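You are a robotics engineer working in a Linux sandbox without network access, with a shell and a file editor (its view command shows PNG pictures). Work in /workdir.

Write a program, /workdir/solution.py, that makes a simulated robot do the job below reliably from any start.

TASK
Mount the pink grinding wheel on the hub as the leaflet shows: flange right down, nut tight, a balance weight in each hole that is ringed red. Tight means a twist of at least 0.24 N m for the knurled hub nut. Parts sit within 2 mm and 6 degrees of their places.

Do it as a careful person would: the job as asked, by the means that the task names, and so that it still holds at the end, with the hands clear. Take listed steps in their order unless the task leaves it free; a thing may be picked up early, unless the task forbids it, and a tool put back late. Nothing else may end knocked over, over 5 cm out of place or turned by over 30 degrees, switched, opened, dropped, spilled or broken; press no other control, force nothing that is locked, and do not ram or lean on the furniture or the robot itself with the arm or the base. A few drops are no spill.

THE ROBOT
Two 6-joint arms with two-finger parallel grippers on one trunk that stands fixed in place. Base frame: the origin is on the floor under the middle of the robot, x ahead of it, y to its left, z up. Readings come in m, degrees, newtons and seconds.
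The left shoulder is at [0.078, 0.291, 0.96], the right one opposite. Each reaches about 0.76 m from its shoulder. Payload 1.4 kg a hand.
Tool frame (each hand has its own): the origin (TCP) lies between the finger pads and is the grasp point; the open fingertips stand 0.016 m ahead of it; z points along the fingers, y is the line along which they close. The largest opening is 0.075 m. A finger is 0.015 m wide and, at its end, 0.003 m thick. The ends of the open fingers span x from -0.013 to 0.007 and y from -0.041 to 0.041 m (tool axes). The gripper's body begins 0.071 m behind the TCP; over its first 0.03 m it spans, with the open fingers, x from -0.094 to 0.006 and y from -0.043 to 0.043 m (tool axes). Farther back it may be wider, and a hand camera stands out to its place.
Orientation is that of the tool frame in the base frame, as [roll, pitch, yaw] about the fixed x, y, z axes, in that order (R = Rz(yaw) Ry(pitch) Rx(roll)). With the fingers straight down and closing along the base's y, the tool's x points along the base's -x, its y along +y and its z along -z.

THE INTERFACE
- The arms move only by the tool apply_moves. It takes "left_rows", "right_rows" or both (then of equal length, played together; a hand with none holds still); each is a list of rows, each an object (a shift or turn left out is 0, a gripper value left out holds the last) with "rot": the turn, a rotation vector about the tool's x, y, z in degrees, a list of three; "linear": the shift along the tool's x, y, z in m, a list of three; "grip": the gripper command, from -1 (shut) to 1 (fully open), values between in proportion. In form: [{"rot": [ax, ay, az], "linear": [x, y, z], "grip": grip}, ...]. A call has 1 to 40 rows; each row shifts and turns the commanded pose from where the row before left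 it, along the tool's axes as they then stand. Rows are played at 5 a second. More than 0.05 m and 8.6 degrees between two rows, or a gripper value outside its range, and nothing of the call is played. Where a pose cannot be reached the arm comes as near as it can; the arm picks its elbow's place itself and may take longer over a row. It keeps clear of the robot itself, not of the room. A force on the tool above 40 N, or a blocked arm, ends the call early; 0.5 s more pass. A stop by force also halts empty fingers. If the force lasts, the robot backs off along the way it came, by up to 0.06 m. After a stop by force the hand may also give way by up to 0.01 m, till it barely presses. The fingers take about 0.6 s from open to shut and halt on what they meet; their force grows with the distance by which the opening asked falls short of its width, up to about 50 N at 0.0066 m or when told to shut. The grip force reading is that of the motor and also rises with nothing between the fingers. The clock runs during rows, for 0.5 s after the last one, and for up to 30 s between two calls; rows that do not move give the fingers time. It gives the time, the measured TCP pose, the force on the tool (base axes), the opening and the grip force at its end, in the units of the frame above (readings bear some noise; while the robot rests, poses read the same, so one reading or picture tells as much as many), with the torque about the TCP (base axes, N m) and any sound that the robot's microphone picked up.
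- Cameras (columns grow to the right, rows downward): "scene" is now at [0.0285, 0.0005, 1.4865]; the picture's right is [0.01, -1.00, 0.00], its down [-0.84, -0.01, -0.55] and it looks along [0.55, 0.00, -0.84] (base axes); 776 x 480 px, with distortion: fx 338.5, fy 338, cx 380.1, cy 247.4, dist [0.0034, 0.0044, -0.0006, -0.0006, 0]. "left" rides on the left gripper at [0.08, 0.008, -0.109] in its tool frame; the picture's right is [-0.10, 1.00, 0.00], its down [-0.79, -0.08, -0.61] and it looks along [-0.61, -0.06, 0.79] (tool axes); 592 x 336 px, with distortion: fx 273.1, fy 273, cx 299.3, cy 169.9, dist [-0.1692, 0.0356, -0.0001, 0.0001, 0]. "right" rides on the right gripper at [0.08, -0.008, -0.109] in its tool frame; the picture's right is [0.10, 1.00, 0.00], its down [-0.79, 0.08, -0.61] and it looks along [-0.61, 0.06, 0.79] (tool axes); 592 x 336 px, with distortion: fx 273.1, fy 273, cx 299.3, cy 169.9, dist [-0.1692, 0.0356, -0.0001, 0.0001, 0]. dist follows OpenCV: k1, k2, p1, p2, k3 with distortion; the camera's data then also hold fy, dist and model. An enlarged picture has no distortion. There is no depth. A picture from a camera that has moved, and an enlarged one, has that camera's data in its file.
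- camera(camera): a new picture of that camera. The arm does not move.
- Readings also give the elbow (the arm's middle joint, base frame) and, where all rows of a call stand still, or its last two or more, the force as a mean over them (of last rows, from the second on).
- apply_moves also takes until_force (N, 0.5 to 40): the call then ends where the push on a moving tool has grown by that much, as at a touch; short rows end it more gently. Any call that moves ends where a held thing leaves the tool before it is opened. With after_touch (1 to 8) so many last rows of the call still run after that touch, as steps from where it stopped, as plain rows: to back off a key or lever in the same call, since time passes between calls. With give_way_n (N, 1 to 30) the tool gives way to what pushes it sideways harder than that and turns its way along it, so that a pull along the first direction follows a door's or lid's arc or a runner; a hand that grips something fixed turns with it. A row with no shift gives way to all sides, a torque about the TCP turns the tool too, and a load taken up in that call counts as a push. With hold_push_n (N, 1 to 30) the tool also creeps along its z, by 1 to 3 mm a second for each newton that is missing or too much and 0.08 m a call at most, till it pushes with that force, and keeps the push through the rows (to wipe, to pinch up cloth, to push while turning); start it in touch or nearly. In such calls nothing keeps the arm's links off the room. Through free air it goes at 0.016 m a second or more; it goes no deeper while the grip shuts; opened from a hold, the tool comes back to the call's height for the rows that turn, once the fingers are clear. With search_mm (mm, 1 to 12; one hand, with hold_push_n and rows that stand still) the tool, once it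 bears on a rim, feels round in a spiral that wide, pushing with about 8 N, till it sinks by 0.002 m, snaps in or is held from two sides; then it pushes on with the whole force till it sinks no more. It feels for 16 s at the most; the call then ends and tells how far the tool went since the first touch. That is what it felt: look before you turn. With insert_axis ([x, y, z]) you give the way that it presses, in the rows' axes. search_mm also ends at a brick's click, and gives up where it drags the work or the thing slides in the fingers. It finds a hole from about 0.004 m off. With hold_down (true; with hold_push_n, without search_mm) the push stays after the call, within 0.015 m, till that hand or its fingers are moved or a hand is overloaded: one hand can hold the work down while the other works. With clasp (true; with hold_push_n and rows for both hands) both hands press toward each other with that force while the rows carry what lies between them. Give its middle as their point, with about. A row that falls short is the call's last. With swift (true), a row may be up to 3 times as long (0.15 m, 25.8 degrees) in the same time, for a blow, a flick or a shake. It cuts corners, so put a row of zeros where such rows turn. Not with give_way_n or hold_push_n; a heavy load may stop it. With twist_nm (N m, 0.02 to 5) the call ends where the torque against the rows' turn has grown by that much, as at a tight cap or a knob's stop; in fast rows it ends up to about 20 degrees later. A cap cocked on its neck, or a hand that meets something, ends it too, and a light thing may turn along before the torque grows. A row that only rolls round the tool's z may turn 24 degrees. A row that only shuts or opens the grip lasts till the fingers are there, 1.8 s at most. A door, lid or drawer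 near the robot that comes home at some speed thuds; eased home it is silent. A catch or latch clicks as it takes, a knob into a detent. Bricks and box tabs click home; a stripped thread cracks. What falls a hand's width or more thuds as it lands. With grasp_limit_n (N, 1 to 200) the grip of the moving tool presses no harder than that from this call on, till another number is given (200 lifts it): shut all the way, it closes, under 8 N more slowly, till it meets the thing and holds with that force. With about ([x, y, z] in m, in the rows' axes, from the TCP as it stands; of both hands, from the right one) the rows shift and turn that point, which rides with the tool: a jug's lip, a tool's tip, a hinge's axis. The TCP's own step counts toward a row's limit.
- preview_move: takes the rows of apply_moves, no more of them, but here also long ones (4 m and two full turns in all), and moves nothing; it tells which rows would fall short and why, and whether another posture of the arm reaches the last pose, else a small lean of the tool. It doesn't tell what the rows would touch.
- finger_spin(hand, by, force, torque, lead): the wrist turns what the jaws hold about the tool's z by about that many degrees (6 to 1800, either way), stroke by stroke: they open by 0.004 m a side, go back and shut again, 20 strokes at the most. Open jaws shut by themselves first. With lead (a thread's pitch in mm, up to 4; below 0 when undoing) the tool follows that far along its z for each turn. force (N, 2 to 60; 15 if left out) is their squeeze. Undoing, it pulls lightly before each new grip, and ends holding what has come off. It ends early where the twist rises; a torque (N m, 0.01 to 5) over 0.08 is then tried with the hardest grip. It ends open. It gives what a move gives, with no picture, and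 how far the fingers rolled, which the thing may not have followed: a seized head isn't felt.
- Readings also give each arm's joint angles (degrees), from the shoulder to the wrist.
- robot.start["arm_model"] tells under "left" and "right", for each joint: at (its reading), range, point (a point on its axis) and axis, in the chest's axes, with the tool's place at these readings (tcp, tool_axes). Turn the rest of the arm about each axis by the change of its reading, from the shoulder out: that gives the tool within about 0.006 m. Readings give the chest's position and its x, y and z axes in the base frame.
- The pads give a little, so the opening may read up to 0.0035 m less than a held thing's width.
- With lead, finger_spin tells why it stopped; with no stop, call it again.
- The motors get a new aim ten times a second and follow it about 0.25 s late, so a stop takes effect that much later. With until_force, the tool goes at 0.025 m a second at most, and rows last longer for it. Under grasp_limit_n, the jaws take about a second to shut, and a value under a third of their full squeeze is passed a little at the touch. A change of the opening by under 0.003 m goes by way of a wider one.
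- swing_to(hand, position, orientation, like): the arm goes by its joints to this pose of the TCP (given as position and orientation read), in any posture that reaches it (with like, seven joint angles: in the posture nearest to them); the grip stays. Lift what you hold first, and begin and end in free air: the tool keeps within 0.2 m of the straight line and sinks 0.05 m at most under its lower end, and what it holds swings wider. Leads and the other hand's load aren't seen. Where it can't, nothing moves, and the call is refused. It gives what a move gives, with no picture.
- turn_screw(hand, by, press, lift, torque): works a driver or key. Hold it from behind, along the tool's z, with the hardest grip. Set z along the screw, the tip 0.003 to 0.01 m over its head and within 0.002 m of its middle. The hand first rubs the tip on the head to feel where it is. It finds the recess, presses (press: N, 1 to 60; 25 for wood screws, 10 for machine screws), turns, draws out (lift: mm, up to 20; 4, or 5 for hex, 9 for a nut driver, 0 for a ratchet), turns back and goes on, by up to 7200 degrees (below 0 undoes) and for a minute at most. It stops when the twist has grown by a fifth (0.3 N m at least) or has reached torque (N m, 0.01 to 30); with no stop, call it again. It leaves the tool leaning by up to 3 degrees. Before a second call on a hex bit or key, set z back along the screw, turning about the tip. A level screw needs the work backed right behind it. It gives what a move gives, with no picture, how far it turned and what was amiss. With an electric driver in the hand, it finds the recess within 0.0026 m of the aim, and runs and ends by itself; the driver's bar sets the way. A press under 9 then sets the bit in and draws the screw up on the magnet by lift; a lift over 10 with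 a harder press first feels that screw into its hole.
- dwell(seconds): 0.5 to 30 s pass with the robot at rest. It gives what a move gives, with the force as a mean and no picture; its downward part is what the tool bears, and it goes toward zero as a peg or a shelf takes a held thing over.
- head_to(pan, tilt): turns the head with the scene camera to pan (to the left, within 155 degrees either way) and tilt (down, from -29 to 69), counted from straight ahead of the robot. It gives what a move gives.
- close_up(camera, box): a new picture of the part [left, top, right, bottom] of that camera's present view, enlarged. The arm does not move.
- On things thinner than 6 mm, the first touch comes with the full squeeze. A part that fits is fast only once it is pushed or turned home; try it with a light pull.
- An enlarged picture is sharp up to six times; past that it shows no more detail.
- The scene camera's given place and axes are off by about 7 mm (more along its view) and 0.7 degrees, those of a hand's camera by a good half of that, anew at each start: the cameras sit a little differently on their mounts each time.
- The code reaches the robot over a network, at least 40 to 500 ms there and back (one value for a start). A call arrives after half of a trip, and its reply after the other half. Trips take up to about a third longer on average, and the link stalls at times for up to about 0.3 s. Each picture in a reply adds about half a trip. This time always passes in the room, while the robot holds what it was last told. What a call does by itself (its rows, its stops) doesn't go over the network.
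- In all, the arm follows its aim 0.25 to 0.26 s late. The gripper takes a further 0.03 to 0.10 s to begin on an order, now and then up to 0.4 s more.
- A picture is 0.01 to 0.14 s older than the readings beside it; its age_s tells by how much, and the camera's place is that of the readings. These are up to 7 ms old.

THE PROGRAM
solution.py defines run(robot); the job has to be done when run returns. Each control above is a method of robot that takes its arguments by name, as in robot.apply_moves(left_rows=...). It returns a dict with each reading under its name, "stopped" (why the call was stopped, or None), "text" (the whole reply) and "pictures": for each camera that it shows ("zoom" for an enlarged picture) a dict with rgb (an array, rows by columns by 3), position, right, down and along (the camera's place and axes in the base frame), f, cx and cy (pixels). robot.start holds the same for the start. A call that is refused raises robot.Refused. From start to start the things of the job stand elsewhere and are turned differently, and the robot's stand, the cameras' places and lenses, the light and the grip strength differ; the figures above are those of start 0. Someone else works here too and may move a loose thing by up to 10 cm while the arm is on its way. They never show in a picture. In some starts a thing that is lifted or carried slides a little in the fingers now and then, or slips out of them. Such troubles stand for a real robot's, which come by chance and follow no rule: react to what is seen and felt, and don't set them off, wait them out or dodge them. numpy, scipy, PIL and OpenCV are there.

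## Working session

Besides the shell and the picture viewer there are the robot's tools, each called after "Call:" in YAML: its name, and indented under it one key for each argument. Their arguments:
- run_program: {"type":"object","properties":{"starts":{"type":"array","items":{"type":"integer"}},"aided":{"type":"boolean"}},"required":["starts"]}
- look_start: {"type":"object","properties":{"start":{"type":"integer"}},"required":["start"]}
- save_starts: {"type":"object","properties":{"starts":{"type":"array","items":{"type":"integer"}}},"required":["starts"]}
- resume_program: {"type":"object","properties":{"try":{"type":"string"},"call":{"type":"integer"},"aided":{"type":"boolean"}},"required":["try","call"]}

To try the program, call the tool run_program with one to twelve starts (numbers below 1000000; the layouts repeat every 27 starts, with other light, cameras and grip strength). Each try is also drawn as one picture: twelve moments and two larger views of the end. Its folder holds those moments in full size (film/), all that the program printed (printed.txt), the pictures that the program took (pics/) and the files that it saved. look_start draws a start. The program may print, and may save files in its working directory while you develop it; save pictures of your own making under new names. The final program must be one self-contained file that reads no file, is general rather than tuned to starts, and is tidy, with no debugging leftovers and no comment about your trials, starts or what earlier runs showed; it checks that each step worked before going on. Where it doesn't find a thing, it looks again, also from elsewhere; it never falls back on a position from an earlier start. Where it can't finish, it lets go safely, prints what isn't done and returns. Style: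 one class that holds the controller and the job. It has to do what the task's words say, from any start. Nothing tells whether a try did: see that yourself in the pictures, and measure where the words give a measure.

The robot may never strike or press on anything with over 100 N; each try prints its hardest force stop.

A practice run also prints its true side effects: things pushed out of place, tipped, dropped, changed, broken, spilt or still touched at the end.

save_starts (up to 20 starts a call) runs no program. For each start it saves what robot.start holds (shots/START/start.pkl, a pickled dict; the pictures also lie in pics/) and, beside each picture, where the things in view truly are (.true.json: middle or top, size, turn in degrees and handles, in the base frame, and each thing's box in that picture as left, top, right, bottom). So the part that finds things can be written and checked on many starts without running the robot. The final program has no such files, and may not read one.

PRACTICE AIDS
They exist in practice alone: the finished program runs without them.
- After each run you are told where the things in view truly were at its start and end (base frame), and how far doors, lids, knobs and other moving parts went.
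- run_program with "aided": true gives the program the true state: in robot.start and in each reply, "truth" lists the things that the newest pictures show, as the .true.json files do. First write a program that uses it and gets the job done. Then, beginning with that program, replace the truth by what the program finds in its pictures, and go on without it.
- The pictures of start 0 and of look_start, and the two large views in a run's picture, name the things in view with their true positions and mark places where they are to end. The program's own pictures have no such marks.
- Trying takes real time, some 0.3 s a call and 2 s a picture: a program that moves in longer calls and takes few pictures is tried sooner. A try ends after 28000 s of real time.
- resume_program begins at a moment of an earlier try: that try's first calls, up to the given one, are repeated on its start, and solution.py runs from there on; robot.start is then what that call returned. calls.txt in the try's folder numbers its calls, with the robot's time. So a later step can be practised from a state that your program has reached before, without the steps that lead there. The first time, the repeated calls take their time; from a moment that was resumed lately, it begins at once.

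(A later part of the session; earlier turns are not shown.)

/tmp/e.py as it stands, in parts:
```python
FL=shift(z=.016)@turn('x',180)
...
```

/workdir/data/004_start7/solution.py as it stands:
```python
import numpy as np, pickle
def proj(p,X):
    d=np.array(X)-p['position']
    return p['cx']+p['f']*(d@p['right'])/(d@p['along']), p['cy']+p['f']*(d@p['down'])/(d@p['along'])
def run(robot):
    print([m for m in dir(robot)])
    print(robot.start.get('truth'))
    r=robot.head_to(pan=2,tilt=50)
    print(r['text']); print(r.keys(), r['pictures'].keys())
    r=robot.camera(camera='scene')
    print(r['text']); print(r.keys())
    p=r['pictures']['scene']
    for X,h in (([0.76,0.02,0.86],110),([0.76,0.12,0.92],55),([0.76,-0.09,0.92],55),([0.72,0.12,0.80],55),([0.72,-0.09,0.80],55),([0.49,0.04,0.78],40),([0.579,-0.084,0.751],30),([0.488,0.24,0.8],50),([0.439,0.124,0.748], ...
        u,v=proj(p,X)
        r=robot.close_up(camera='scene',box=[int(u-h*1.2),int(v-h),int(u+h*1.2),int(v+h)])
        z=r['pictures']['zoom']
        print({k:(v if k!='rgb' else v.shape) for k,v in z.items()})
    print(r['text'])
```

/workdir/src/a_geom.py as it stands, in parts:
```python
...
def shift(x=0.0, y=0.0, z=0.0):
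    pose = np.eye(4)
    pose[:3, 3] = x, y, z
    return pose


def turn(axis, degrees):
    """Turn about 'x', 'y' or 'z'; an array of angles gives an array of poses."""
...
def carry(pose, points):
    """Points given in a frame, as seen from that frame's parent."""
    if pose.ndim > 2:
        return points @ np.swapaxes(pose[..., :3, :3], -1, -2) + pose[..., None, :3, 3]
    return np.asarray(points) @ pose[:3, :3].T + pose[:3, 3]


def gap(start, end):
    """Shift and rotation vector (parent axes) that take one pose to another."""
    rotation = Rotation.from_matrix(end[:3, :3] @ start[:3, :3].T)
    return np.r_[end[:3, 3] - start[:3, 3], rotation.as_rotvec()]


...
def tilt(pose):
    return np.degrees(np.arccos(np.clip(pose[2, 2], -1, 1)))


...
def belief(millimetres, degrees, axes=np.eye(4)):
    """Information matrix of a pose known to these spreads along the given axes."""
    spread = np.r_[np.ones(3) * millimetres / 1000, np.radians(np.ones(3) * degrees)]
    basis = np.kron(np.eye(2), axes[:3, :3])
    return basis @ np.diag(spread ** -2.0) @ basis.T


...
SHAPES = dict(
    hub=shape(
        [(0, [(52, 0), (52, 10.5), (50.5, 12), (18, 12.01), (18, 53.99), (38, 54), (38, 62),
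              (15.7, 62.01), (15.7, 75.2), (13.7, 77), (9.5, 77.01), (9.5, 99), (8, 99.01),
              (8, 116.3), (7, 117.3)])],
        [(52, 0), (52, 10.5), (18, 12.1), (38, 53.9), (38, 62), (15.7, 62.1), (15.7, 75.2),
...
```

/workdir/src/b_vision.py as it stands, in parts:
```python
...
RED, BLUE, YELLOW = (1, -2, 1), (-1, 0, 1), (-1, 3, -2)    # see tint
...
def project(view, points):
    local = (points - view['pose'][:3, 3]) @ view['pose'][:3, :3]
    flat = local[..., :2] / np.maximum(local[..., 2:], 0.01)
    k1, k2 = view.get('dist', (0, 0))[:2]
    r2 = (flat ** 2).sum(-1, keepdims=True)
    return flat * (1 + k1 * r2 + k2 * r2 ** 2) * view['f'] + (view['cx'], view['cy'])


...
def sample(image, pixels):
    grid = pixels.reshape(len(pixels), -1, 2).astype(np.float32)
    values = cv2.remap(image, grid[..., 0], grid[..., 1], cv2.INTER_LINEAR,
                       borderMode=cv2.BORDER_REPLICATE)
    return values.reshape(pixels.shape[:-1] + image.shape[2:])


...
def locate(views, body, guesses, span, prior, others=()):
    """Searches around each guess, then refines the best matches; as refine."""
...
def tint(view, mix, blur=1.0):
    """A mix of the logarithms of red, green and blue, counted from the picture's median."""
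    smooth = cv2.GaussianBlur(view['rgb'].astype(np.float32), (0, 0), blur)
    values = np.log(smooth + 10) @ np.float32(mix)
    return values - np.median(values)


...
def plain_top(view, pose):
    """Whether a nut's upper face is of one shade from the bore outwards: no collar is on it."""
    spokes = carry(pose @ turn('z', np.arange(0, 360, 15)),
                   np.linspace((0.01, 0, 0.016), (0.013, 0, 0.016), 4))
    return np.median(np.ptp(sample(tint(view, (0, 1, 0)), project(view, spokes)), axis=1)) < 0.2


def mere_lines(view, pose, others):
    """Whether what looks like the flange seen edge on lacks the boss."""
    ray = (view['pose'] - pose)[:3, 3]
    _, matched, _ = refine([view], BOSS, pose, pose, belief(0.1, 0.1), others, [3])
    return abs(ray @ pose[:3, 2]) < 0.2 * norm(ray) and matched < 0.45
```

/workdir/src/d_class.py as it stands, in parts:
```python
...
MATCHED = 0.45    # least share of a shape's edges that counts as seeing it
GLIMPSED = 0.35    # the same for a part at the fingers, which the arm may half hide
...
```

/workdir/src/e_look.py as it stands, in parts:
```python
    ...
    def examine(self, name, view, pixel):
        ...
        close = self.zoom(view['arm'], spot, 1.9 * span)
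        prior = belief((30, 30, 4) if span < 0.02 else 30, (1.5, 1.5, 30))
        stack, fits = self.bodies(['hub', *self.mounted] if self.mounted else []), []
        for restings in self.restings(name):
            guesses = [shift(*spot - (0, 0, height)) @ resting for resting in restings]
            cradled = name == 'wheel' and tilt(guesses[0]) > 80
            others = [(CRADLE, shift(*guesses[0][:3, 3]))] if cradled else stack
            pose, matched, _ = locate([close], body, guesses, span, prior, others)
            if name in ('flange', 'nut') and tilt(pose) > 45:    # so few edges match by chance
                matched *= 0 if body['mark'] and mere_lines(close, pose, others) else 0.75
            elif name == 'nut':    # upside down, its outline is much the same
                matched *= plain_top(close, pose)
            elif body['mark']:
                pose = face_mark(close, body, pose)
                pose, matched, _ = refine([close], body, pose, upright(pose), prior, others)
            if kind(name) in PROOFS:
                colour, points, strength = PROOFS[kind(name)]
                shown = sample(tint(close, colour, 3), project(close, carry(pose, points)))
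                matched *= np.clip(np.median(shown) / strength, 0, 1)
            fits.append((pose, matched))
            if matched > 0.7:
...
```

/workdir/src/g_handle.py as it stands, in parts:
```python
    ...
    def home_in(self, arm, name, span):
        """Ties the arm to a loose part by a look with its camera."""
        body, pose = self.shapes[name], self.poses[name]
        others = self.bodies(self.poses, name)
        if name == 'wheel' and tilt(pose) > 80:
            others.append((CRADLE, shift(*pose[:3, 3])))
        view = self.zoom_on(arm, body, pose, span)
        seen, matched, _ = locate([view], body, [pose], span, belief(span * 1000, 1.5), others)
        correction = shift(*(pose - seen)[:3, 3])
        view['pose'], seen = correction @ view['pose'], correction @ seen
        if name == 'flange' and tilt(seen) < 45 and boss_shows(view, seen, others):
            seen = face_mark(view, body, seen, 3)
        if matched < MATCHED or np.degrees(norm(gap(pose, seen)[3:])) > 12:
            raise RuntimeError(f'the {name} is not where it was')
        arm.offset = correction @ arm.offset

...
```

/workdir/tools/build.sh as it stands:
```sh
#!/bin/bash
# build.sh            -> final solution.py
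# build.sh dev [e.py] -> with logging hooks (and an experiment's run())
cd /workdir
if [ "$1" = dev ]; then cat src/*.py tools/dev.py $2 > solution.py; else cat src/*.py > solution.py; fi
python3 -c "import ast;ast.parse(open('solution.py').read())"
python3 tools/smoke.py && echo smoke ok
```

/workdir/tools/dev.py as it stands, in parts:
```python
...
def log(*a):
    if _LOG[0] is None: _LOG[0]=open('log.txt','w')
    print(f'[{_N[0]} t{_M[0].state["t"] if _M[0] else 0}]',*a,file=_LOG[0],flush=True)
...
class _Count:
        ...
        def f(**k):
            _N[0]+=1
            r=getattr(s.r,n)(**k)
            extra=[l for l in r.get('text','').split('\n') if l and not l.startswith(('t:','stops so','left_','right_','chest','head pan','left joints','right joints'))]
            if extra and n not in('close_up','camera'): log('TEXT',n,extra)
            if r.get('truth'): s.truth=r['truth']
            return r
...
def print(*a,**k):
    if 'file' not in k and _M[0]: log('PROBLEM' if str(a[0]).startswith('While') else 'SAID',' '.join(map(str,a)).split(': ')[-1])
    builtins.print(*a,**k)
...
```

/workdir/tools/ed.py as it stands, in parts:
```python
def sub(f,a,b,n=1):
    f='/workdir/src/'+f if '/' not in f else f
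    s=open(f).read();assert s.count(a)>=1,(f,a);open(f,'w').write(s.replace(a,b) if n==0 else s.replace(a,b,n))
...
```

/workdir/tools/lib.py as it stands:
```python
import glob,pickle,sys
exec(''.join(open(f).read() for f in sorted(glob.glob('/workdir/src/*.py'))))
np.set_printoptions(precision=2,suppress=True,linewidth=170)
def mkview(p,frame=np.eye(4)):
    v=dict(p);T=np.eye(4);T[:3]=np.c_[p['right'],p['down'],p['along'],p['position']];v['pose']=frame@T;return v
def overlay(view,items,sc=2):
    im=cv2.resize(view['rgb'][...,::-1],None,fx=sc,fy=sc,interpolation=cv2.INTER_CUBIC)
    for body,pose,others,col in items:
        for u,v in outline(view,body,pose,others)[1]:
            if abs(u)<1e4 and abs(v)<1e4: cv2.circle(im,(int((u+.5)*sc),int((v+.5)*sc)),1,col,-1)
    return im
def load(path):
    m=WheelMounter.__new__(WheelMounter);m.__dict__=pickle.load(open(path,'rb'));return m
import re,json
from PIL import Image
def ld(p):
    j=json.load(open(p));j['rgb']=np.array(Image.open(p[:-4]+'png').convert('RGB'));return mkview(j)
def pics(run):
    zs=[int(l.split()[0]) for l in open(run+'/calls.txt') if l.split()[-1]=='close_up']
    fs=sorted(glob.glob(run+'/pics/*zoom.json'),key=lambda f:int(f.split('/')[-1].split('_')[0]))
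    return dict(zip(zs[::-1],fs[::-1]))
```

```bash
cd /workdir; for s in 210 213 215 217 220 200 204; do echo == $s; awk '/PICK.*nut/{f=1} f' runs/092_start$s/log.txt | grep "fit nut.*at \[.* 7[3-7][0-9.]* *\]\|PROBLEM\|HARNESS\|PLAN\|SAID\|STOPPED\|SURVEY\|SET_DOWN" | sed 's/  */ /g; s/ t[0-9.]*\]/]/; s/fit nut //; s/ d \[[^]]*\]//; s/at \[[^]]*\]//' | cut -c1-90 | tr '\n' ';'; echo; done
```

```text
== 210
[307] q 0.69  tilt 0.7;[310] q 0.78  tilt 0.7;[312] q 0.73  tilt 1.0;[314] q 0.73  tilt 1.0;[316] q 0.74  tilt 1.0;[318] q 0.74  tilt 1.0;[320] SET_DOWN ['left'];[329] SURVEY [];[338] q 0.34  tilt 0.1;[338] q 0.39  tilt 178.7;[338] q 0.77  tilt 90.8;[340] SAID nut tilt 90.84863290228564 wanted 90;[340] SURVEY [];[348] q 0.41  tilt 0.5;[348] q 0.42  tilt 178.5;[348] q 0.78  tilt 90.8;[350] PLAN nut 10.3 left lean 40 [-57. 38. 115. 15. -50. -74.] [ -8. 51. 73. 53. 40. -87.];[353] q 0.67  tilt 90.7;[356] q 0.52  tilt 90.6;[357] STOPPED  F [-0.2, 2.2, -1.1] rows 7 [[34.3, 114.1, 20.3], [34.3, 114.1, 25.6], [34.3;[359] q 0.51  tilt 90.8;[360] STOPPED  F [1.5, 0.4, -1.1] rows 7 [[34.2, 114.0, 19.7], [34.2, 114.0, 25.7], [34.2,;[362] q 0.54  tilt 91.1;[363] STOPPED  F [-0.2, 1.8, 0.3] rows 7 [[34.2, 114.0, 19.9], [34.2, 114.0, 25.8], [34.2,;[365] q 0.54  tilt 90.4;[367] q 0.54  tilt 90.9;[369] q 0.52  tilt 89.6;[371] q 0.47  tilt 91.6;[373] q 0.48  tilt 90.9;[375] q 0.45  tilt 91.2;[375] PROBLEM the nut is not where it was;[377] SURVEY [];[386] q 0.41  tilt 0.4;[386] q 0.40  tilt 178.9;[386] q 0.78  tilt 90.8;[388] PLAN nut 11.5 left lean 40 [-57. 38. 115. 15. -50. -74.] [ -8. 51. 73. 53. 40. -87.];[391] q 0.65  tilt 90.8;[394] q 0.53  tilt 91.1;[396] q 0.47  tilt 90.4;[398] q 0.49  tilt 91.0;[400] q 0.55  tilt 90.5;[402] q 0.51  tilt 91.0;[404] q 0.53  tilt 89.8;[406] q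 0.53  tilt 90.0;[408] q 0.46  tilt 90.0;[441] SURVEY [];[451] SAID threaded True;
== 213
[256] q 0.68  tilt 0.7;[259] q 0.79  tilt 0.7;[261] q 0.79  tilt 0.6;[263] q 0.75  tilt 0.8;[265] q 0.74  tilt 0.8;[267] q 0.76  tilt 0.8;[269] SET_DOWN ['left'];[277] SURVEY [];[286] q 0.28  tilt 0.5;[286] q 0.24  tilt 179.1;[286] q 0.72  tilt 89.9;[288] PLAN nut 739.7 left lean 95 [-24. 37. 119. -2. 18. -63.] [-23. 67. 83. 25. 85. 90.] ;[291] q 0.78  tilt 90.1;[294] q 0.69  tilt 90.2;[296] q 0.74  tilt 90.2;[298] q 0.76  tilt 90.2;[300] q 0.74  tilt 90.2;[302] q 0.76  tilt 90.1;[304] q 0.75  tilt 90.3;[306] q 0.75  tilt 90.0;[308] q 0.76  tilt 90.3;[310] q 0.77  tilt 90.1;[312] q 0.76  tilt 90.3;[314] q 0.76  tilt 90.2;[316] q 0.76  tilt 90.1;[318] q 0.77  tilt 90.3;[320] q 0.77  tilt 90.0;[322] q 0.76  tilt 90.3;[324] q 0.77  tilt 90.2;[326] q 0.77  tilt 90.1;[328] q 0.75  tilt 90.2;[330] q 0.77  tilt 90.1;[332] q 0.76  tilt 90.1;[334] q 0.76  tilt 90.1;[337] SET_DOWN ['left'];[340] STOPPED  F [-1.6, -0.1, 3.5] rows 30 [[69.9, 84.3, 23.0], [70.5, 85.0, 20.7], [71.0,;[341] HARNESS something is under the nut;[341] SET_DOWN ['left'];[349] SURVEY [];[358] q 0.38  tilt 1.2;[358] q 0.27  tilt 178.9;[358] q 0.74  tilt 89.7;[360] PLAN nut 785.1 right lean 80 [43. 59. 64. 47. 1. 6.] [ 35. 86. 87. -96. 35. -6.] [60;[363] q 0.83  tilt 90.1;[366] q 0.71  tilt 90.1;[368] q 0.68  tilt 90.1;[370] q 0.68  tilt 90.2;[372] q 0.64  tilt 90.1;[374] SET_DOWN ['right'];[377] STOPPED  F [1.6, 1.2, 0.6] rows 15 [[77.0, 93.3, -84.0], [78.7, 92.2, -84.0], [80.5,;[380] STOPPED  F [-2.2, -0.9, 5.1] rows 30 [[82.5, 89.0, -84.6], [83.1, 89.7, -86.2], [83.;[381] HARNESS something is under the nut;[381] SET_DOWN ['right'];[390] SURVEY [];[399] q 0.40  tilt 0.6;[399] q 0.42  tilt 179.3;[399] q 0.72  tilt 89.8;[401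] PLAN nut 756.8 right lean 90 [ 34. 73. 40. 68. -22. -2.] [ 38. 73. 114. -97. -37. 1.;[404] q 0.73  tilt 90.0;[407] q 0.71  tilt 90.2;[409] q 0.70  tilt 89.9;[411] q 0.70  tilt 90.4;[413] q 0.72  tilt 90.3;[415] SET_DOWN ['right'];[418] STOPPED  F [1.0, -0.7, 0.7] rows 13 [[62.9, 116.3, -84.0], [64.7, 115.6, -84.0], [66;[420] STOPPED  F [-0.5, 0.7, -0.8] rows 28 [[63.4, 116.1, -84.0], [64.3, 115.8, -84.0], [6;[421] HARNESS the right arm was stopped in row 21 (right hand): the force on the tool pass;[421] SET_DOWN ['right'];[430] SURVEY [];[439] q 0.28  tilt 0.8;[439] q 0.38  tilt 179.9;[439] q 0.75  tilt 89.8;[441] PLAN nut 745.9 right lean 90 [ 37. 69. 46. 64. -15. 1.] [ 38. 73. 114. -97. -37. 1.];[444] q 0.77  tilt 90.1;[447] q 0.70  tilt 90.3;[449] q 0.68  tilt 90.2;[451] q 0.72  tilt 90.1;[453] q 0.74  tilt 90.2;[455] q 0.75  tilt 90.2;[457] q 0.73  tilt 90.2;[459] q 0.72  tilt 90.2;[461] SET_DOWN ['right'];[464] STOPPED  F [0.2, -0.4, 0.8] rows 13 [[62.0, 117.0, -83.9], [63.8, 116.1, -83.9], [65;[466] STOPPED  F [0.6, 0.9, -1.3] rows 27 [[63.3, 116.4, -83.9], [64.1, 116.0, -83.9], [64;[467] HARNESS the right arm was stopped in row 21 (right hand): the force on the tool pass;[467] SET_DOWN ['right'];[476] SURVEY [];[485] q 0.36  tilt 0.3;[485] q 0.43  tilt 179.3;[485] q 0.77  tilt 89.7;[487] SAID nut tilt 89.69223764927878 wanted 180;[487] SURVEY [];[495] q 0.37  tilt 0.8;[495] q 0.39  tilt 179.5;[495] q 0.78  tilt 89.7;[497] PLAN nut 10.3 left lean 40 [-55. 52. 86. 41. -50. -89.] [ -7. 57. 63. 52. 40. -97.] ;[500] q 0.63  tilt 90.7;[503] q 0.50  tilt 90.7;[505] q 0.49  tilt 90.9;[507] q 0.54  tilt 91.2;[509] q 0.53  tilt 90.7;[511] q 0.57  tilt 90.4;[574] SURVEY [];[584] SAID threaded True;
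== 215
[185] q 0.71  tilt 0.5;[194] SET_DOWN ['left'];[204] SURVEY [];[213] q 0.20  tilt 0.1;[213] q 0.22  tilt 179.4;[213] q 0.53  tilt 90.3;[214] q 0.06  tilt 0.2;[214] q 0.10  tilt 179.9;[214] q 0.16  tilt 90.6;[215] q 0.13  tilt 0.3;[215] q 0.16  tilt 179.7;[215] q 0.15  tilt 90.0;[216] q 0.09  tilt 0.0;[216] q 0.13  tilt 179.4;[216] q 0.48  tilt 90.3;[217] q 0.15  tilt 0.4;[217] q 0.12  tilt 179.5;[217] q 0.36  tilt 90.4;[219] SAID nut tilt None wanted 180;[219] SURVEY [];[227] q 0.19  tilt 0.1;[227] q 0.22  tilt 179.0;[227] q 0.54  tilt 90.1;[228] q 0.07  tilt 0.1;[228] q 0.09  tilt 179.9;[228] q 0.14  tilt 90.4;[229] q 0.14  tilt 0.2;[229] q 0.14  tilt 179.9;[229] q 0.20  tilt 90.0;[230] q 0.25  tilt 0.2;[230] q 0.18  tilt 179.5;[230] q 0.25  tilt 91.0;[231] q 0.18  tilt 0.2;[231] q 0.14  tilt 180.0;[231] q 0.46  tilt 90.3;[235] q 0.19  tilt 0.6;[235] q 0.26  tilt 179.5;[235] q 0.56  tilt 89.7;[236] q 0.26  tilt 0.9;[236] q 0.25  tilt 179.7;[236] q 0.27  tilt 90.0;[237] q 0.25  tilt 0.2;[237] q 0.26  tilt 179.8;[237] q 0.29  tilt 89.0;[238] q 0.22  tilt 0.5;[238] q 0.18  tilt 179.6;[238] q 0.21  tilt 89.6;[239] q 0.05  tilt 0.0;[239] q 0.04  tilt 179.8;[239] q 0.13  tilt 89.8;[244] q 0.13  tilt 1.1;[244] q 0.19  tilt 179.3;[244] q 0.21  tilt 91.0;[245] q 0.00  tilt 0.0;[245] q 0.00  tilt 180.0;[245] q 0.00  tilt 90.0;[246] q 0.35  tilt 0.2;[246] q 0.30  tilt 179.8;[246] q 0.41  tilt 90.8;[247] q 0.41  tilt 1.0;[247] q 0.30  tilt 179.8;[247] q 0.29  tilt 89.1;[248] q 0.04  tilt 0.4;[248] q 0.04  tilt 179.8;[248] q 0.10  tilt 89.6;[252] q 0.12  tilt 0.9;[252] q 0.11  tilt 179.8;[252] q 0.13  tilt 90.2;[253] q 0.17  tilt 0.5;[253] q 0.16  tilt 179.5;[253] q 0.19  tilt 90.4;[254] q 0.14  tilt 0.2;[254] q 0.15  tilt 179.0;[254] q 0.28  tilt 91.8;[255] q 0.11  tilt 0.8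;[255] q 0.10  tilt 179.9;[255] q 0.48  tilt 90.2;[256] q 0.23  tilt 0.7;[256] q 0.26  tilt 179.9;[256] q 0.59  tilt 89.8;[261] q 0.19  tilt 179.1;[261] q 0.21  tilt 91.4;[262] q 0.12  tilt 0.2;[262] q 0.18  tilt 179.4;[262] q 0.18  tilt 90.3;[263] q 0.00  tilt 0.0;[263] q 0.06  tilt 180.0;[263] q 0.00  tilt 90.0;[264] q 0.07  tilt 0.1;[264] q 0.05  tilt 180.0;[264] q 0.10  tilt 91.2;[265] q 0.10  tilt 0.9;[265] q 0.10  tilt 179.8;[265] q 0.22  tilt 91.4;[267] PROBLEM the nut is nowhere to be seen;[267] SURVEY [];[275] q 0.19  tilt 0.2;[275] q 0.18  tilt 179.3;[275] q 0.62  tilt 89.5;[277] PLAN nut 10.1 left lean 40 [ 5. 50. 92. 16. 46. 62.] [ -7. 59. 59. 56. 40. -98.] [54;[280] q 0.76  tilt 90.0;[283] q 0.67  tilt 90.3;[285] q 0.72  tilt 89.3;[287] q 0.71  tilt 89.2;[289] q 0.67  tilt 89.0;[291] q 0.73  tilt 89.6;[293] q 0.72  tilt 89.7;[295] q 0.70  tilt 89.3;[297] q 0.74  tilt 89.7;[299] q 0.74  tilt 89.5;[301] q 0.74  tilt 89.3;[303] q 0.72  tilt 89.3;[305] q 0.72  tilt 89.2;[307] q 0.71  tilt 89.2;[309] q 0.71  tilt 89.9;[311] q 0.72  tilt 89.7;[360] SURVEY [];[370] SAID threaded True;
== 217
[272] SET_DOWN ['left'];[280] SURVEY [];[289] q 0.25  tilt 179.4;[289] q 0.70  tilt 90.5;[291] PLAN nut 340.8 left lean 140 [ -0. 48. 96. 56. 49. 111.] [-28. 58. 89. 56. -32. 52.];[294] q 0.74  tilt 89.1;[297] q 0.58  tilt 88.9;[299] q 0.59  tilt 88.4;[301] q 0.55  tilt 88.2;[303] q 0.53  tilt 88.4;[305] q 0.54  tilt 88.2;[307] q 0.54  tilt 88.4;[309] q 0.56  tilt 88.0;[311] q 0.59  tilt 88.7;[313] q 0.56  tilt 88.5;[315] SET_DOWN ['left'];[323] SURVEY [];[332] q 0.59  tilt 178.4;[332] q 0.45  tilt 91.4;[333] q 0.13  tilt 179.8;[333] q 0.25  tilt 89.4;[334] q 0.13  tilt 179.8;[334] q 0.28  tilt 90.6;[335] q 0.26  tilt 179.4;[335] q 0.33  tilt 89.5;[336] q 0.15  tilt 179.2;[336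] q 0.43  tilt 90.3;[338] SAID nut tilt None wanted 180;[338] SURVEY [];[346] q 0.62  tilt 178.4;[346] q 0.47  tilt 91.6;[348] PLAN nut 96.0 left lean 140 [-28. 53. 98. 47. -33. 61.] [-13. 37. 118. 26. -48. -93.;[351] q 0.61  tilt 178.6;[354] q 0.61  tilt 176.0;[356] q 0.59  tilt 176.8;[358] q 0.58  tilt 176.7;[360] SET_DOWN ['left'];[368] SURVEY [];[377] q 0.34  tilt 179.8;[377] q 0.63  tilt 89.6;[379] PLAN nut 10.5 left lean 50 [ 25. 62. 80. 69. 32. -47.] [-16. 30. 108. -7. 1. -4.] [5;[382] q 0.69  tilt 90.2;[385] q 0.69  tilt 90.1;[387] q 0.70  tilt 90.2;[389] q 0.74  tilt 90.1;[391] q 0.73  tilt 90.1;[471] SURVEY [];[481] SAID threaded True;
== 220
[226] q 0.80  tilt 1.6;[229] q 0.77  tilt 1.7;[231] q 0.73  tilt 2.0;[233] q 0.73  tilt 1.9;[235] q 0.73  tilt 1.9;[237] q 0.75  tilt 2.0;[239] q 0.74  tilt 1.9;[241] SET_DOWN ['right'];[250] SURVEY [];[259] q 0.23  tilt 0.2;[259] q 0.25  tilt 178.7;[259] q 0.74  tilt 91.1;[261] PLAN nut 330.6 right lean 140 [ 18. 44. 101. 45. -47. -95.] [ 71. 68. 63. 55. 38. -6;[264] q 0.73  tilt 90.8;[267] q 0.62  tilt 95.7;[269] q 0.64  tilt 92.2;[271] q 0.63  tilt 92.0;[273] q 0.62  tilt 92.1;[275] q 0.58  tilt 92.2;[277] q 0.62  tilt 92.1;[279] q 0.61  tilt 92.1;[281] q 0.61  tilt 92.3;[283] q 0.63  tilt 91.9;[285] q 0.61  tilt 92.1;[287] q 0.60  tilt 91.8;[289] q 0.62  tilt 92.0;[291] q 0.58  tilt 92.1;[293] q 0.60  tilt 92.2;[295] q 0.60  tilt 92.4;[297] q 0.60  tilt 92.1;[299] q 0.60  tilt 92.2;[301] q 0.61  tilt 92.3;[303] SET_DOWN ['right'];[306] STOPPED  F [-1.0, -6.4, 4.6] rows 30 [[69.7, 63.0, 52.7], [69.0, 63.4, 53.2], [68.4,;[311] SURVEY [];[320] q 0.63  tilt 178.3;[320] q 0.43  tilt 90.1;[322] SAID nut tilt 178.2823919185024 wanted 180;[322] SURVEY [];[330] q 0.64  tilt 178.2;[330] q 0.41  tilt 89.4;[332] PLAN nut 176.0 right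 lean 130 [ 50. 36. 129. -42. -7. -5.] [ 58. 59. 82. 56. 31. -43;[335] q 0.62  tilt 178.4;[338] q 0.53  tilt 177.8;[340] q 0.54  tilt 177.8;[342] q 0.53  tilt 177.9;[344] q 0.62  tilt 178.3;[346] q 0.63  tilt 178.1;[348] q 0.58  tilt 178.5;[350] q 0.51  tilt 178.3;[352] q 0.65  tilt 177.9;[354] q 0.54  tilt 178.3;[356] q 0.65  tilt 178.3;[358] q 0.57  tilt 178.1;[360] q 0.56  tilt 178.3;[362] q 0.61  tilt 178.2;[364] q 0.57  tilt 178.4;[366] q 0.58  tilt 178.3;[368] q 0.61  tilt 178.3;[370] SET_DOWN ['right'];[379] SURVEY [];[388] q 0.27  tilt 0.8;[388] q 0.32  tilt 178.7;[388] q 0.67  tilt 89.1;[390] PLAN nut 12.1 right lean 45 [ 20. 29. 124. 17. -43. -87.] [ 57. 58. 61. 41. 46. -103;[393] q 0.75  tilt 88.8;[396] q 0.58  tilt 89.7;[398] q 0.39  tilt 86.8;[398] PROBLEM the nut is not where it was;[400] SURVEY [];[409] q 0.26  tilt 0.6;[409] q 0.32  tilt 178.8;[409] q 0.68  tilt 89.1;[411] PLAN nut 13.3 right lean 45 [ 20. 29. 124. 17. -43. -87.] [ 57. 58. 61. 41. 46. -103;[414] q 0.76  tilt 88.8;[417] q 0.57  tilt 89.4;[419] q 0.41  tilt 87.1;[419] PROBLEM the nut is not where it was;[421] SURVEY [];[430] q 0.27  tilt 0.9;[430] q 0.32  tilt 178.8;[430] q 0.66  tilt 89.1;[432] PLAN nut 15.9 right lean 45 [ 20. 29. 124. 16. -43. -87.] [ 57. 58. 61. 41. 46. -103;[435] q 0.76  tilt 88.9;[438] q 0.59  tilt 89.5;[440] q 0.44  tilt 85.3;[440] PROBLEM the nut is not where it was;[442] SURVEY [];[451] q 0.27  tilt 1.0;[451] q 0.30  tilt 178.2;[451] q 0.67  tilt 89.1;[453] PLAN nut 19.3 right lean 50 [ 23. 28. 124. 16. -38. -84.] [ 58. 59. 64. 37. 51. -103;[456] q 0.77  tilt 88.7;[459] q 0.58  tilt 88.7;[461] q 0.51  tilt 89.3;[463] q 0.54  tilt 89.7;[465] q 0.56  tilt 89.4;[467] q 0.54  tilt 89.5;[469] q 0.54  tilt 89.6;[471] q 0.55  tilt 89.7;[473] q 0.53  tilt 89.6;[475] q 0.53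  tilt 89.8;[524] SURVEY [];[534] SAID threaded True;
== 200
[215] q 0.51  tilt 0.7;[217] q 0.52  tilt 0.8;[219] q 0.58  tilt 1.9;[221] q 0.59  tilt 0.8;[223] SET_DOWN ['right'];[231] SURVEY [];[240] q 0.25  tilt 0.5;[240] q 0.20  tilt 179.4;[240] q 0.58  tilt 89.6;[241] q 0.17  tilt 0.3;[241] q 0.16  tilt 179.7;[241] q 0.48  tilt 90.9;[242] q 0.21  tilt 0.5;[242] q 0.25  tilt 179.3;[242] q 0.33  tilt 91.9;[243] q 0.19  tilt 0.5;[243] q 0.20  tilt 179.2;[243] q 0.24  tilt 89.5;[244] q 0.13  tilt 0.2;[244] q 0.17  tilt 179.4;[244] q 0.21  tilt 90.6;[246] SAID nut tilt None wanted 90;[246] SURVEY [];[254] q 0.29  tilt 0.5;[254] q 0.21  tilt 179.6;[254] q 0.56  tilt 89.5;[255] q 0.17  tilt 0.3;[255] q 0.18  tilt 179.7;[255] q 0.47  tilt 91.2;[256] q 0.23  tilt 0.9;[256] q 0.28  tilt 179.6;[256] q 0.37  tilt 91.4;[257] q 0.13  tilt 0.2;[257] q 0.18  tilt 179.3;[257] q 0.24  tilt 90.5;[258] q 0.21  tilt 0.2;[258] q 0.27  tilt 178.9;[258] q 0.24  tilt 89.9;[262] q 0.28  tilt 0.2;[262] q 0.20  tilt 179.4;[262] q 0.61  tilt 88.6;[262] PLAN nut 18.1 right lean 45 [ 50. 34. 127. -20. -13. -14.] [ 35. 69. 43. 51. -42. 11;[265] q 0.55  tilt 90.8;[268] q 0.49  tilt 91.1;[270] q 0.44  tilt 86.0;[270] PROBLEM the nut is not where it was;[272] SURVEY [];[281] q 0.31  tilt 0.7;[281] q 0.20  tilt 179.5;[281] q 0.57  tilt 89.5;[282] q 0.17  tilt 0.2;[282] q 0.19  tilt 179.8;[282] q 0.63  tilt 93.7;[284] PLAN nut 10.9 left lean 45 [-60. 30. 142. -37. 24. 20.] [-41. 49. 83. 60. -43. 73.] ;[286] STOPPED  F [-2.3, 4.4, 2.9] rows 29 [[17.2, 145.9, -28.2], [17.2, 145.9, -28.2], [15;[288] STOPPED  F [-2.8, 2.5, 2.0] rows 9 [[17.2, 145.9, -25.3], [17.2, 145.9, -25.3], [15.;[289] PROBLEM the left arm was out of reach;[289] SURVEY [];[298] q 0.28  tilt 0.4;[298] q 0.20  tilt 179.6;[298] q 0.57  tilt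 89.8;[299] q 0.21  tilt 0.2;[299] q 0.27  tilt 179.9;[299] q 0.38  tilt 92.8;[300] q 0.17  tilt 0.1;[300] q 0.14  tilt 178.9;[300] q 0.41  tilt 90.7;[301] q 0.20  tilt 0.2;[301] q 0.22  tilt 179.5;[301] q 0.22  tilt 89.9;[302] q 0.16  tilt 0.2;[302] q 0.18  tilt 179.9;[302] q 0.26  tilt 90.8;[306] q 0.26  tilt 0.5;[306] q 0.19  tilt 179.7;[306] q 0.58  tilt 89.3;[307] q 0.08  tilt 0.3;[307] q 0.07  tilt 179.5;[307] q 0.16  tilt 89.7;[308] q 0.10  tilt 0.1;[308] q 0.05  tilt 179.7;[308] q 0.17  tilt 90.1;[309] q 0.05  tilt 0.1;[309] q 0.05  tilt 179.8;[309] q 0.15  tilt 90.0;[310] q 0.07  tilt 0.1;[310] q 0.05  tilt 179.9;[310] q 0.17  tilt 90.2;[315] q 0.29  tilt 177.4;[315] q 0.73  tilt 90.5;[317] PLAN nut 19.9 right lean 45 [ 50. 34. 128. -25. -15. -15.] [ 35. 69. 43. 51. -42. 11;[320] q 0.57  tilt 90.9;[323] q 0.49  tilt 91.7;[325] q 0.43  tilt 87.5;[325] PROBLEM the nut is not where it was;[327] SURVEY [];[336] q 0.23  tilt 0.3;[336] q 0.21  tilt 179.5;[336] q 0.58  tilt 89.6;[337] q 0.19  tilt 0.9;[337] q 0.18  tilt 179.6;[337] q 0.47  tilt 91.4;[338] q 0.22  tilt 0.4;[338] q 0.23  tilt 179.5;[338] q 0.34  tilt 91.2;[339] q 0.14  tilt 0.2;[339] q 0.17  tilt 179.3;[339] q 0.24  tilt 90.5;[340] q 0.20  tilt 0.2;[340] q 0.19  tilt 179.2;[340] q 0.22  tilt 89.5;[344] q 0.28  tilt 0.4;[344] q 0.21  tilt 179.1;[344] q 0.58  tilt 89.7;[345] q 0.08  tilt 0.3;[345] q 0.05  tilt 179.8;[345] q 0.16  tilt 89.7;[346] q 0.09  tilt 0.1;[346] q 0.04  tilt 179.6;[346] q 0.16  tilt 90.3;[347] q 0.11  tilt 0.1;[347] q 0.08  tilt 179.8;[347] q 0.19  tilt 90.0;[348] q 0.07  tilt 0.2;[348] q 0.06  tilt 179.8;[348] q 0.16  tilt 90.4;[353] q 0.26  tilt 0.9;[353] q 0.31  tilt 178.1;[353] q 0.74  tilt 90.5;[355] PLAN nut 21.7 left lean 85 [-52. 41. 104. 38. -4. 58.] [ -24. 25. 132. 22. 6. -102.];[358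] q 0.68  tilt 90.2;[361] q 0.59  tilt 89.9;[363] q 0.61  tilt 90.0;[365] q 0.61  tilt 89.9;[367] q 0.52  tilt 89.9;[369] q 0.54  tilt 90.0;[371] q 0.53  tilt 90.0;[373] STOPPED  F [-0.1, 0.6, 0.8] rows 10 [[30.6, 99.5, 50.8], [30.6, 99.5, 50.8], [32.2, ;[374] PROBLEM the nut slipped out of the fingers;[376] SURVEY [];[385] q 0.71  tilt 0.6;[387] PLAN nut 2.0 left lean 20 [-42. 28. 125. 7. -3. -12.] [-22. 29. 97. 36. -7. -21.] [4;[390] q 0.75  tilt 0.5;[393] q 0.71  tilt 0.3;[395] q 0.71  tilt 0.4;[397] q 0.69  tilt 0.5;[399] q 0.70  tilt 0.3;[438] SURVEY [];[448] SAID threaded True;
== 204
[208] q 0.76  tilt 0.5;[211] q 0.75  tilt 0.5;[213] q 0.70  tilt 0.5;[215] q 0.72  tilt 0.4;[217] q 0.74  tilt 0.4;[219] q 0.73  tilt 0.4;[221] q 0.69  tilt 0.4;[223] q 0.71  tilt 0.4;[225] SET_DOWN ['left'];[233] SURVEY [];[242] q 0.31  tilt 0.6;[242] q 0.32  tilt 178.8;[242] q 0.70  tilt 90.3;[244] PLAN nut 10.6 left lean 130 [ -2. 39. 127. 25. 37. -67.] [-52. 31. 148. -50. 0. 2.] ;[247] q 0.61  tilt 89.2;[250] q 0.57  tilt 88.9;[252] q 0.64  tilt 89.3;[254] q 0.61  tilt 89.2;[256] SET_DOWN ['left'];[263] SURVEY [];[272] q 0.54  tilt 0.1;[272] q 0.73  tilt 178.7;[272] q 0.34  tilt 89.7;[274] SAID nut tilt 178.66493463887684 wanted 180;[274] SURVEY [];[282] q 0.51  tilt 0.1;[282] q 0.72  tilt 178.5;[282] q 0.32  tilt 88.1;[284] PLAN nut 34.4 left lean 140 [-70. 65. 70. 66. -32. 52.] [ 9. 19. 154. -3. 49. 80.] [;[287] q 0.69  tilt 177.4;[290] q 0.59  tilt 176.3;[292] q 0.61  tilt 177.0;[294] q 0.63  tilt 177.8;[296] q 0.65  tilt 177.3;[298] q 0.63  tilt 177.5;[300] q 0.60  tilt 177.3;[302] q 0.63  tilt 177.1;[304] q 0.60  tilt 177.0;[306] q 0.61  tilt 177.5;[308] q 0.62  tilt 177.0;[310] q 0.62  tilt 177.2;[312] q 0.62  tilt 177.0;[314] q 0.63  tilt 177.3;[316] q 0.60  tilt 176.9;[318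] q 0.60  tilt 177.5;[320] q 0.63  tilt 176.9;[322] q 0.62  tilt 177.1;[324] q 0.63  tilt 177.4;[326] q 0.64  tilt 177.5;[328] q 0.64  tilt 177.1;[330] q 0.57  tilt 177.5;[333] SET_DOWN ['left'];[341] SURVEY [];[350] q 0.20  tilt 0.1;[350] q 0.20  tilt 179.8;[350] q 0.68  tilt 90.4;[352] PLAN nut 14.7 right lean 45 [ 59. 54. 85. 2. -30. -39.] [ 63. 64. 52. 44. 39. -114.];[355] q 0.66  tilt 90.5;[358] q 0.49  tilt 90.9;[360] q 0.43  tilt 91.3;[360] PROBLEM the nut is not where it was;[362] SURVEY [];[371] q 0.21  tilt 0.2;[371] q 0.21  tilt 179.9;[371] q 0.69  tilt 90.4;[373] PLAN nut 15.5 right lean 45 [ 59. 54. 85. 2. -30. -39.] [ 63. 64. 52. 44. 39. -114.];[376] q 0.66  tilt 90.5;[379] q 0.47  tilt 90.9;[381] q 0.43  tilt 86.6;[381] PROBLEM the nut is not where it was;[383] SURVEY [];[392] q 0.21  tilt 0.0;[392] q 0.22  tilt 179.4;[392] q 0.68  tilt 90.4;[394] PLAN nut 17.2 left lean 50 [-39. 54. 97. 62. -22. 29.] [-21. 11. 136. -18. 1. 3.] [4;[397] q 0.71  tilt 90.7;[400] q 0.66  tilt 90.6;[402] q 0.70  tilt 90.8;[404] q 0.69  tilt 90.5;[406] q 0.67  tilt 90.5;[436] SURVEY [];[446] SAID threaded True;
```

```bash
cd /workdir; cat > /tmp/c.py <<'E'
exec(open('tools/lib.py').read())
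import os
N=SHAPES['nut'];FL=shift(z=.016)@turn('x',180)
prior=belief((30,30,4),(1.5,1.5,30))
spins=turn('z',np.arange(0,360,12))
for r in sorted(glob.glob('runs/09[12]*')):
    try: P=pics(r)
    except Exception as e: continue
    L=open(r+'/log.txt').read().split('\n')
    seen=[]
    for l in L:
        m=re.match(r'\[(\d+) t.*fit nut q (\S+) .* at \[(.*?)\]',l)
        if not m: continue
        n=int(m.group(1));at=np.array(m.group(3).split(),float)/1000
        if n not in P or at[2]>.78: continue
        j=json.load(open(P[n]))
        if j['position'][2]<1.3: continue
        if any(norm((at-s)[:2])<.015 for s in seen): continue
        seen.append(at)
        v=ld(P[n]);G=shift(*at)
        fits=[locate([v],N,g,.015,prior)[:2] for g in ([G],[G@FL],G@spins@shift(-.009,0,.0157)@turn('y',90))]
        p,q=max(fits,key=lambda f:f[1])
        if q<.4 or tilt(p)<45: continue
        ring=carry(turn('z',np.arange(0,360,15)),[(x,0,0) for x in (.006,.026)])+carry(p,(0,0,.01))
        o=[]
        for mix in((1,0,0),(1,0,-1)):
            inner,outer=sample(tint(v,mix,3),project(v,ring)).T
            o.append(np.percentile(outer,30)-np.median(inner))
        print(r[5:],n,at[:2],'%.2f tilt %.0f'%(q,tilt(p)),'dark %.2f blue %.2f'%tuple(o))
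E
time python3 /tmp/c.py
```

```text
091_start210 1499 [ 0.27 -0.1 ] 0.48 tilt 96 dark 0.12 blue 0.01
091_start210 1501 [ 0.43 -0.23] 0.46 tilt 90 dark 0.46 blue -0.02
091_start216 263 [0.38 0.01] 0.69 tilt 179 dark 0.87 blue 0.28
091_start216 348 [ 0.27 -0.13] 0.45 tilt 90 dark 0.04 blue 0.01
091_start216 350 [ 0.44 -0.28] 0.48 tilt 90 dark 0.36 blue 0.01
091_start216 374 [ 0.27 -0.17] 0.45 tilt 90 dark 0.04 blue -0.00
091_start216 375 [ 0.75 -0.16] 0.59 tilt 97 dark -0.93 blue -0.00
092_start200 240 [0.31 0.06] 0.57 tilt 90 dark 0.59 blue 0.34
092_start200 241 [ 0.23 -0.07] 0.51 tilt 90 dark 0.32 blue -0.04
092_start200 241 [ 0.23 -0.04] 0.44 tilt 91 dark -0.20 blue -0.01
092_start200 262 [0.33 0.07] 0.72 tilt 91 dark 0.56 blue 0.36
092_start204 242 [0.31 0.16] 0.70 tilt 90 dark 0.53 blue 0.27
092_start204 272 [0.31 0.  ] 0.73 tilt 179 dark 1.19 blue 0.15
092_start204 350 [0.3  0.22] 0.68 tilt 90 dark 0.70 blue 0.29
092_start210 338 [0.37 0.05] 0.78 tilt 91 dark 0.53 blue 0.40
092_start211 228 [0.34 0.25] 0.79 tilt 90 dark 0.63 blue 0.29
092_start211 228 [0.35 0.27] 0.81 tilt 91 dark 0.63 blue 0.29
092_start213 286 [0.4  0.05] 0.72 tilt 90 dark 0.66 blue 0.36
092_start213 286 [0.41 0.06] 0.75 tilt 90 dark 0.66 blue 0.36
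092_start213 358 [0.42 0.03] 0.74 tilt 90 dark 0.59 blue 0.36
092_start213 485 [0.41 0.02] 0.77 tilt 90 dark 0.57 blue 0.37
092_start214 232 [0.37 0.12] 0.77 tilt 90 dark 0.68 blue 0.28
092_start215 213 [0.53 0.21] 0.58 tilt 90 dark 0.72 blue 0.25
092_start215 216 [ 0.3  -0.12] 0.46 tilt 90 dark -0.19 blue 0.00
092_start215 216 [ 0.27 -0.13] 0.50 tilt 90 dark -0.09 blue -0.01
092_start215 217 [ 0.48 -0.25] 0.53 tilt 90 dark 0.15 blue -0.05
092_start215 255 [ 0.28 -0.14] 0.46 tilt 90 dark 0.17 blue 0.00
092_start215 256 [ 0.77 -0.04] 0.64 tilt 90 dark -1.01 blue -0.00
092_start215 256 [ 0.78 -0.07] 0.61 tilt 90 dark -1.03 blue -0.00
092_start217 289 [0.4  0.18] 0.72 tilt 90 dark 0.78 blue 0.25
092_start217 289 [0.41 0.19] 0.70 tilt 91 dark 0.79 blue 0.25
092_start217 334 [ 0.47 -0.03] 0.50 tilt 91 dark -0.60 blue -0.16
092_start217 336 [ 0.32 -0.07] 0.48 tilt 90 dark 0.11 blue 0.01
092_start217 377 [0.39 0.32] 0.64 tilt 90 dark 0.69 blue 0.33
092_start218 301 [0.4  0.07] 0.66 tilt 90 dark 0.63 blue 0.31
092_start218 301 [0.41 0.09] 0.72 tilt 91 dark 0.65 blue 0.30
092_start218 348 [0.41 0.01] 0.81 tilt 90 dark 0.88 blue 0.31
092_start220 259 [ 0.37 -0.12] 0.75 tilt 91 dark 0.59 blue 0.37
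092_start220 388 [ 0.36 -0.11] 0.62 tilt 90 dark 0.53 blue 0.39
real	0m19.497s
user	0m18.389s
sys	0m0.577s
```

```bash
cd /workdir; cat > /tmp/ed1.py <<'E'
exec(open('tools/ed.py').read())
sub('src/b_vision.py','''def mere_lines(''','''def stands_out(view, pose):
    """Whether what looks like a fallen nut is bluer than the bench on most sides of it."""
    circles = carry(turn('z', np.arange(0, 360, 15)), [(0.006, 0, 0), (0.026, 0, 0)])
    inner, outer = sample(tint(view, BLUE, 3), project(view, circles + carry(pose, (0, 0, 0.01)))).T
    return np.median(inner) > np.percentile(outer, 70) + 0.07


def mere_lines(''')
sub('src/e_look.py','''            if name in ('flange', 'nut') and tilt(pose) > 45:    # so few edges match by chance
                matched *= 0 if body['mark'] and mere_lines(close, pose, others) else 0.75
            elif name == 'nut':    # upside down, its outline is much the same
                matched *= plain_top(close, pose)
''','''            if name == 'nut' and tilt(pose) < 45:    # upside down, its outline is much the same
                matched *= plain_top(close, pose)
            elif name == 'nut':
                matched *= 0.85 * stands_out(close, pose)
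            elif body['mark'] and tilt(pose) > 45:    # so few edges are easily matched by chance
                matched *= 0 if mere_lines(close, pose, others) else 0.75
''')
sub('src/g_handle.py','''        if matched < MATCHED or np.degrees(norm(gap(pose, seen)[3:])) > 12:
''','''        least = GLIMPSED if arm.engaged else MATCHED
        if matched < least or np.degrees(norm(gap(pose, seen)[3:])) > 12:
''')
E
python3 /tmp/ed1.py; awk 'length>100' src/*; awk -F'[][ ]' '$2>=355 && $2<=364' runs/092_start210/log.txt | cut -c1-330; awk -F'[][ ]' '$2>=371 && $2<=375' runs/092_start200/log.txt | cut -c1-300
```

```text
[355 t481.1]     follow l 1 [-62.  34. 114.  25. -51. -81.] err [ 0.12 -0.4   0.64  0.02 -0.02  0.24] bias [ 0.  -0.  -0.3  0.2 -0.  -0.2] lag [0.6 1.5 0.7 1.  1.1 1. ]
[356 t481.1]   fit nut q 0.52 d [-0.3  0.1  0.2 -0.1  0.1  0.7] at [376.2  51.6 761.4] tilt 90.6
[357 t481.1] TEXT apply_moves ["left hand out of reach, approached as far as the arm can: row 2 (row 2: the arm would meet the robot's body; short by 0.009 m and 1.0 degrees)"]
[357 t482.6]   STOPPED at [-62.3  34.2 114.3  25.6 -50.7 -81.3] F [-0.2, 2.2, -1.1] rows 7 [[34.3, 114.1, 20.3], [34.3, 114.1, 25.6], [34.3, 114.1, 25.6]]
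[358 t483.4]   RESYNC at [-62.1  34.2 114.4  25.5 -50.8 -81.3] cmd [-62.2  34.2 114.   25.8 -50.7 -81.5] F [0.3, 1.7, 0.6]
[358 t483.4]     tap [-0.15  0.    0.   -0.78  0.05  0.  ] got [ 0.01 -0.06 -0.02  0.18  0.06  0.02]
[359 t483.4]   fit nut q 0.51 d [ 0.2 -0.1  0.1 -0.  -0.   0.4] at [376.7  51.4 761.3] tilt 90.8
[360 t483.4] TEXT apply_moves ["left hand out of reach, approached as far as the arm can: row 2 (row 2: the arm would meet the robot's body; short by 0.01 m and 1.0 degrees)"]
[360 t484.9]   STOPPED at [-62.3  34.2 114.3  25.6 -50.7 -81.4] F [1.5, 0.4, -1.1] rows 7 [[34.2, 114.0, 19.7], [34.2, 114.0, 25.7], [34.2, 114.0, 25.7]]
[361 t485.7]   RESYNC at [-62.1  34.2 114.3  25.6 -50.8 -81.3] cmd [-62.2  34.2 114.   25.8 -50.8 -81.5] F [0.2, 1.6, -0.2]
[361 t485.7]     tap [-0.14  0.    0.   -0.95  0.    0.  ] got [ 0.01  0.02 -0.06  0.06  0.02 -0.02]
[362 t485.7]   fit nut q 0.54 d [-0.2  0.   0.1  0.1 -0.2  0.6] at [376.3  51.5 761.3] tilt 91.1
[363 t485.7] TEXT apply_moves ["left hand out of reach, approached as far as the arm can: row 2 (row 2: the arm would meet the robot's body; short by 0.013 m and 2.0 degrees)"]
[363 t487.2]   STOPPED at [-62.3  34.3 114.3  25.6 -50.7 -81.4] F [-0.2, 1.8, 0.3] rows 7 [[34.2, 114.0, 19.9], [34.2, 114.0, 25.8], [34.2, 114.0, 25.8]]
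[364 t488.0]   RESYNC at [-62.1  34.3 114.3  25.6 -50.8 -81.4] cmd [-62.2  34.2 113.9  25.8 -50.8 -81.5] F [0.9, 0.9, 0.5]
[364 t488.0]     tap [-0.17  0.    0.   -0.88  0.    0.  ] got [-0.01  0.02 -0.03  0.02  0.01 -0.02]
[371 t580.7]   fit nut q 0.53 d [ 0.5 -0.8  0.1 -0.5  0.2 -0.3] at [326.4  70.4 748.5] tilt 90.0
[371 t580.7]   settle 5 calls, left [ 0.4 -0.8  0.3  0.1 -0.3  0.1]
[372 t583.4]   grip (0,) 0.0301 51.3
[373 t583.4] TEXT apply_moves ['stopped in row 10 (left hand): the held thing left the tool; the commanded pose is now the measured one']
[373 t586.9]   STOPPED at [-52.9  32.6 100.8  48.8  -3.1  57.2] F [-0.1, 0.6, 0.8] rows 10 [[30.6, 99.5, 50.8], [30.6, 99.5, 50.8], [32.2, 100.7, 49.2]]
[374 t587.9]   RESYNC at [-52.8  32.6 100.8  48.8  -3.3  57.2] cmd [-52.9  32.6 100.8  48.8  -3.1  57.2] F [-1.3, 0.7, -0.8]
[374 t587.9] PROBLEM  the nut slipped out of the fingers
[375 t589.4]   grip (0.015,) 0.0149 0.1
```

```bash
cd /workdir; tools/build.sh; cp -r src backup/src_093; wc solution.py; grep -n "dev\|pickle\|open(" solution.py | head
```

```text
smoke ok
 1743 11294 91417 solution.py
```

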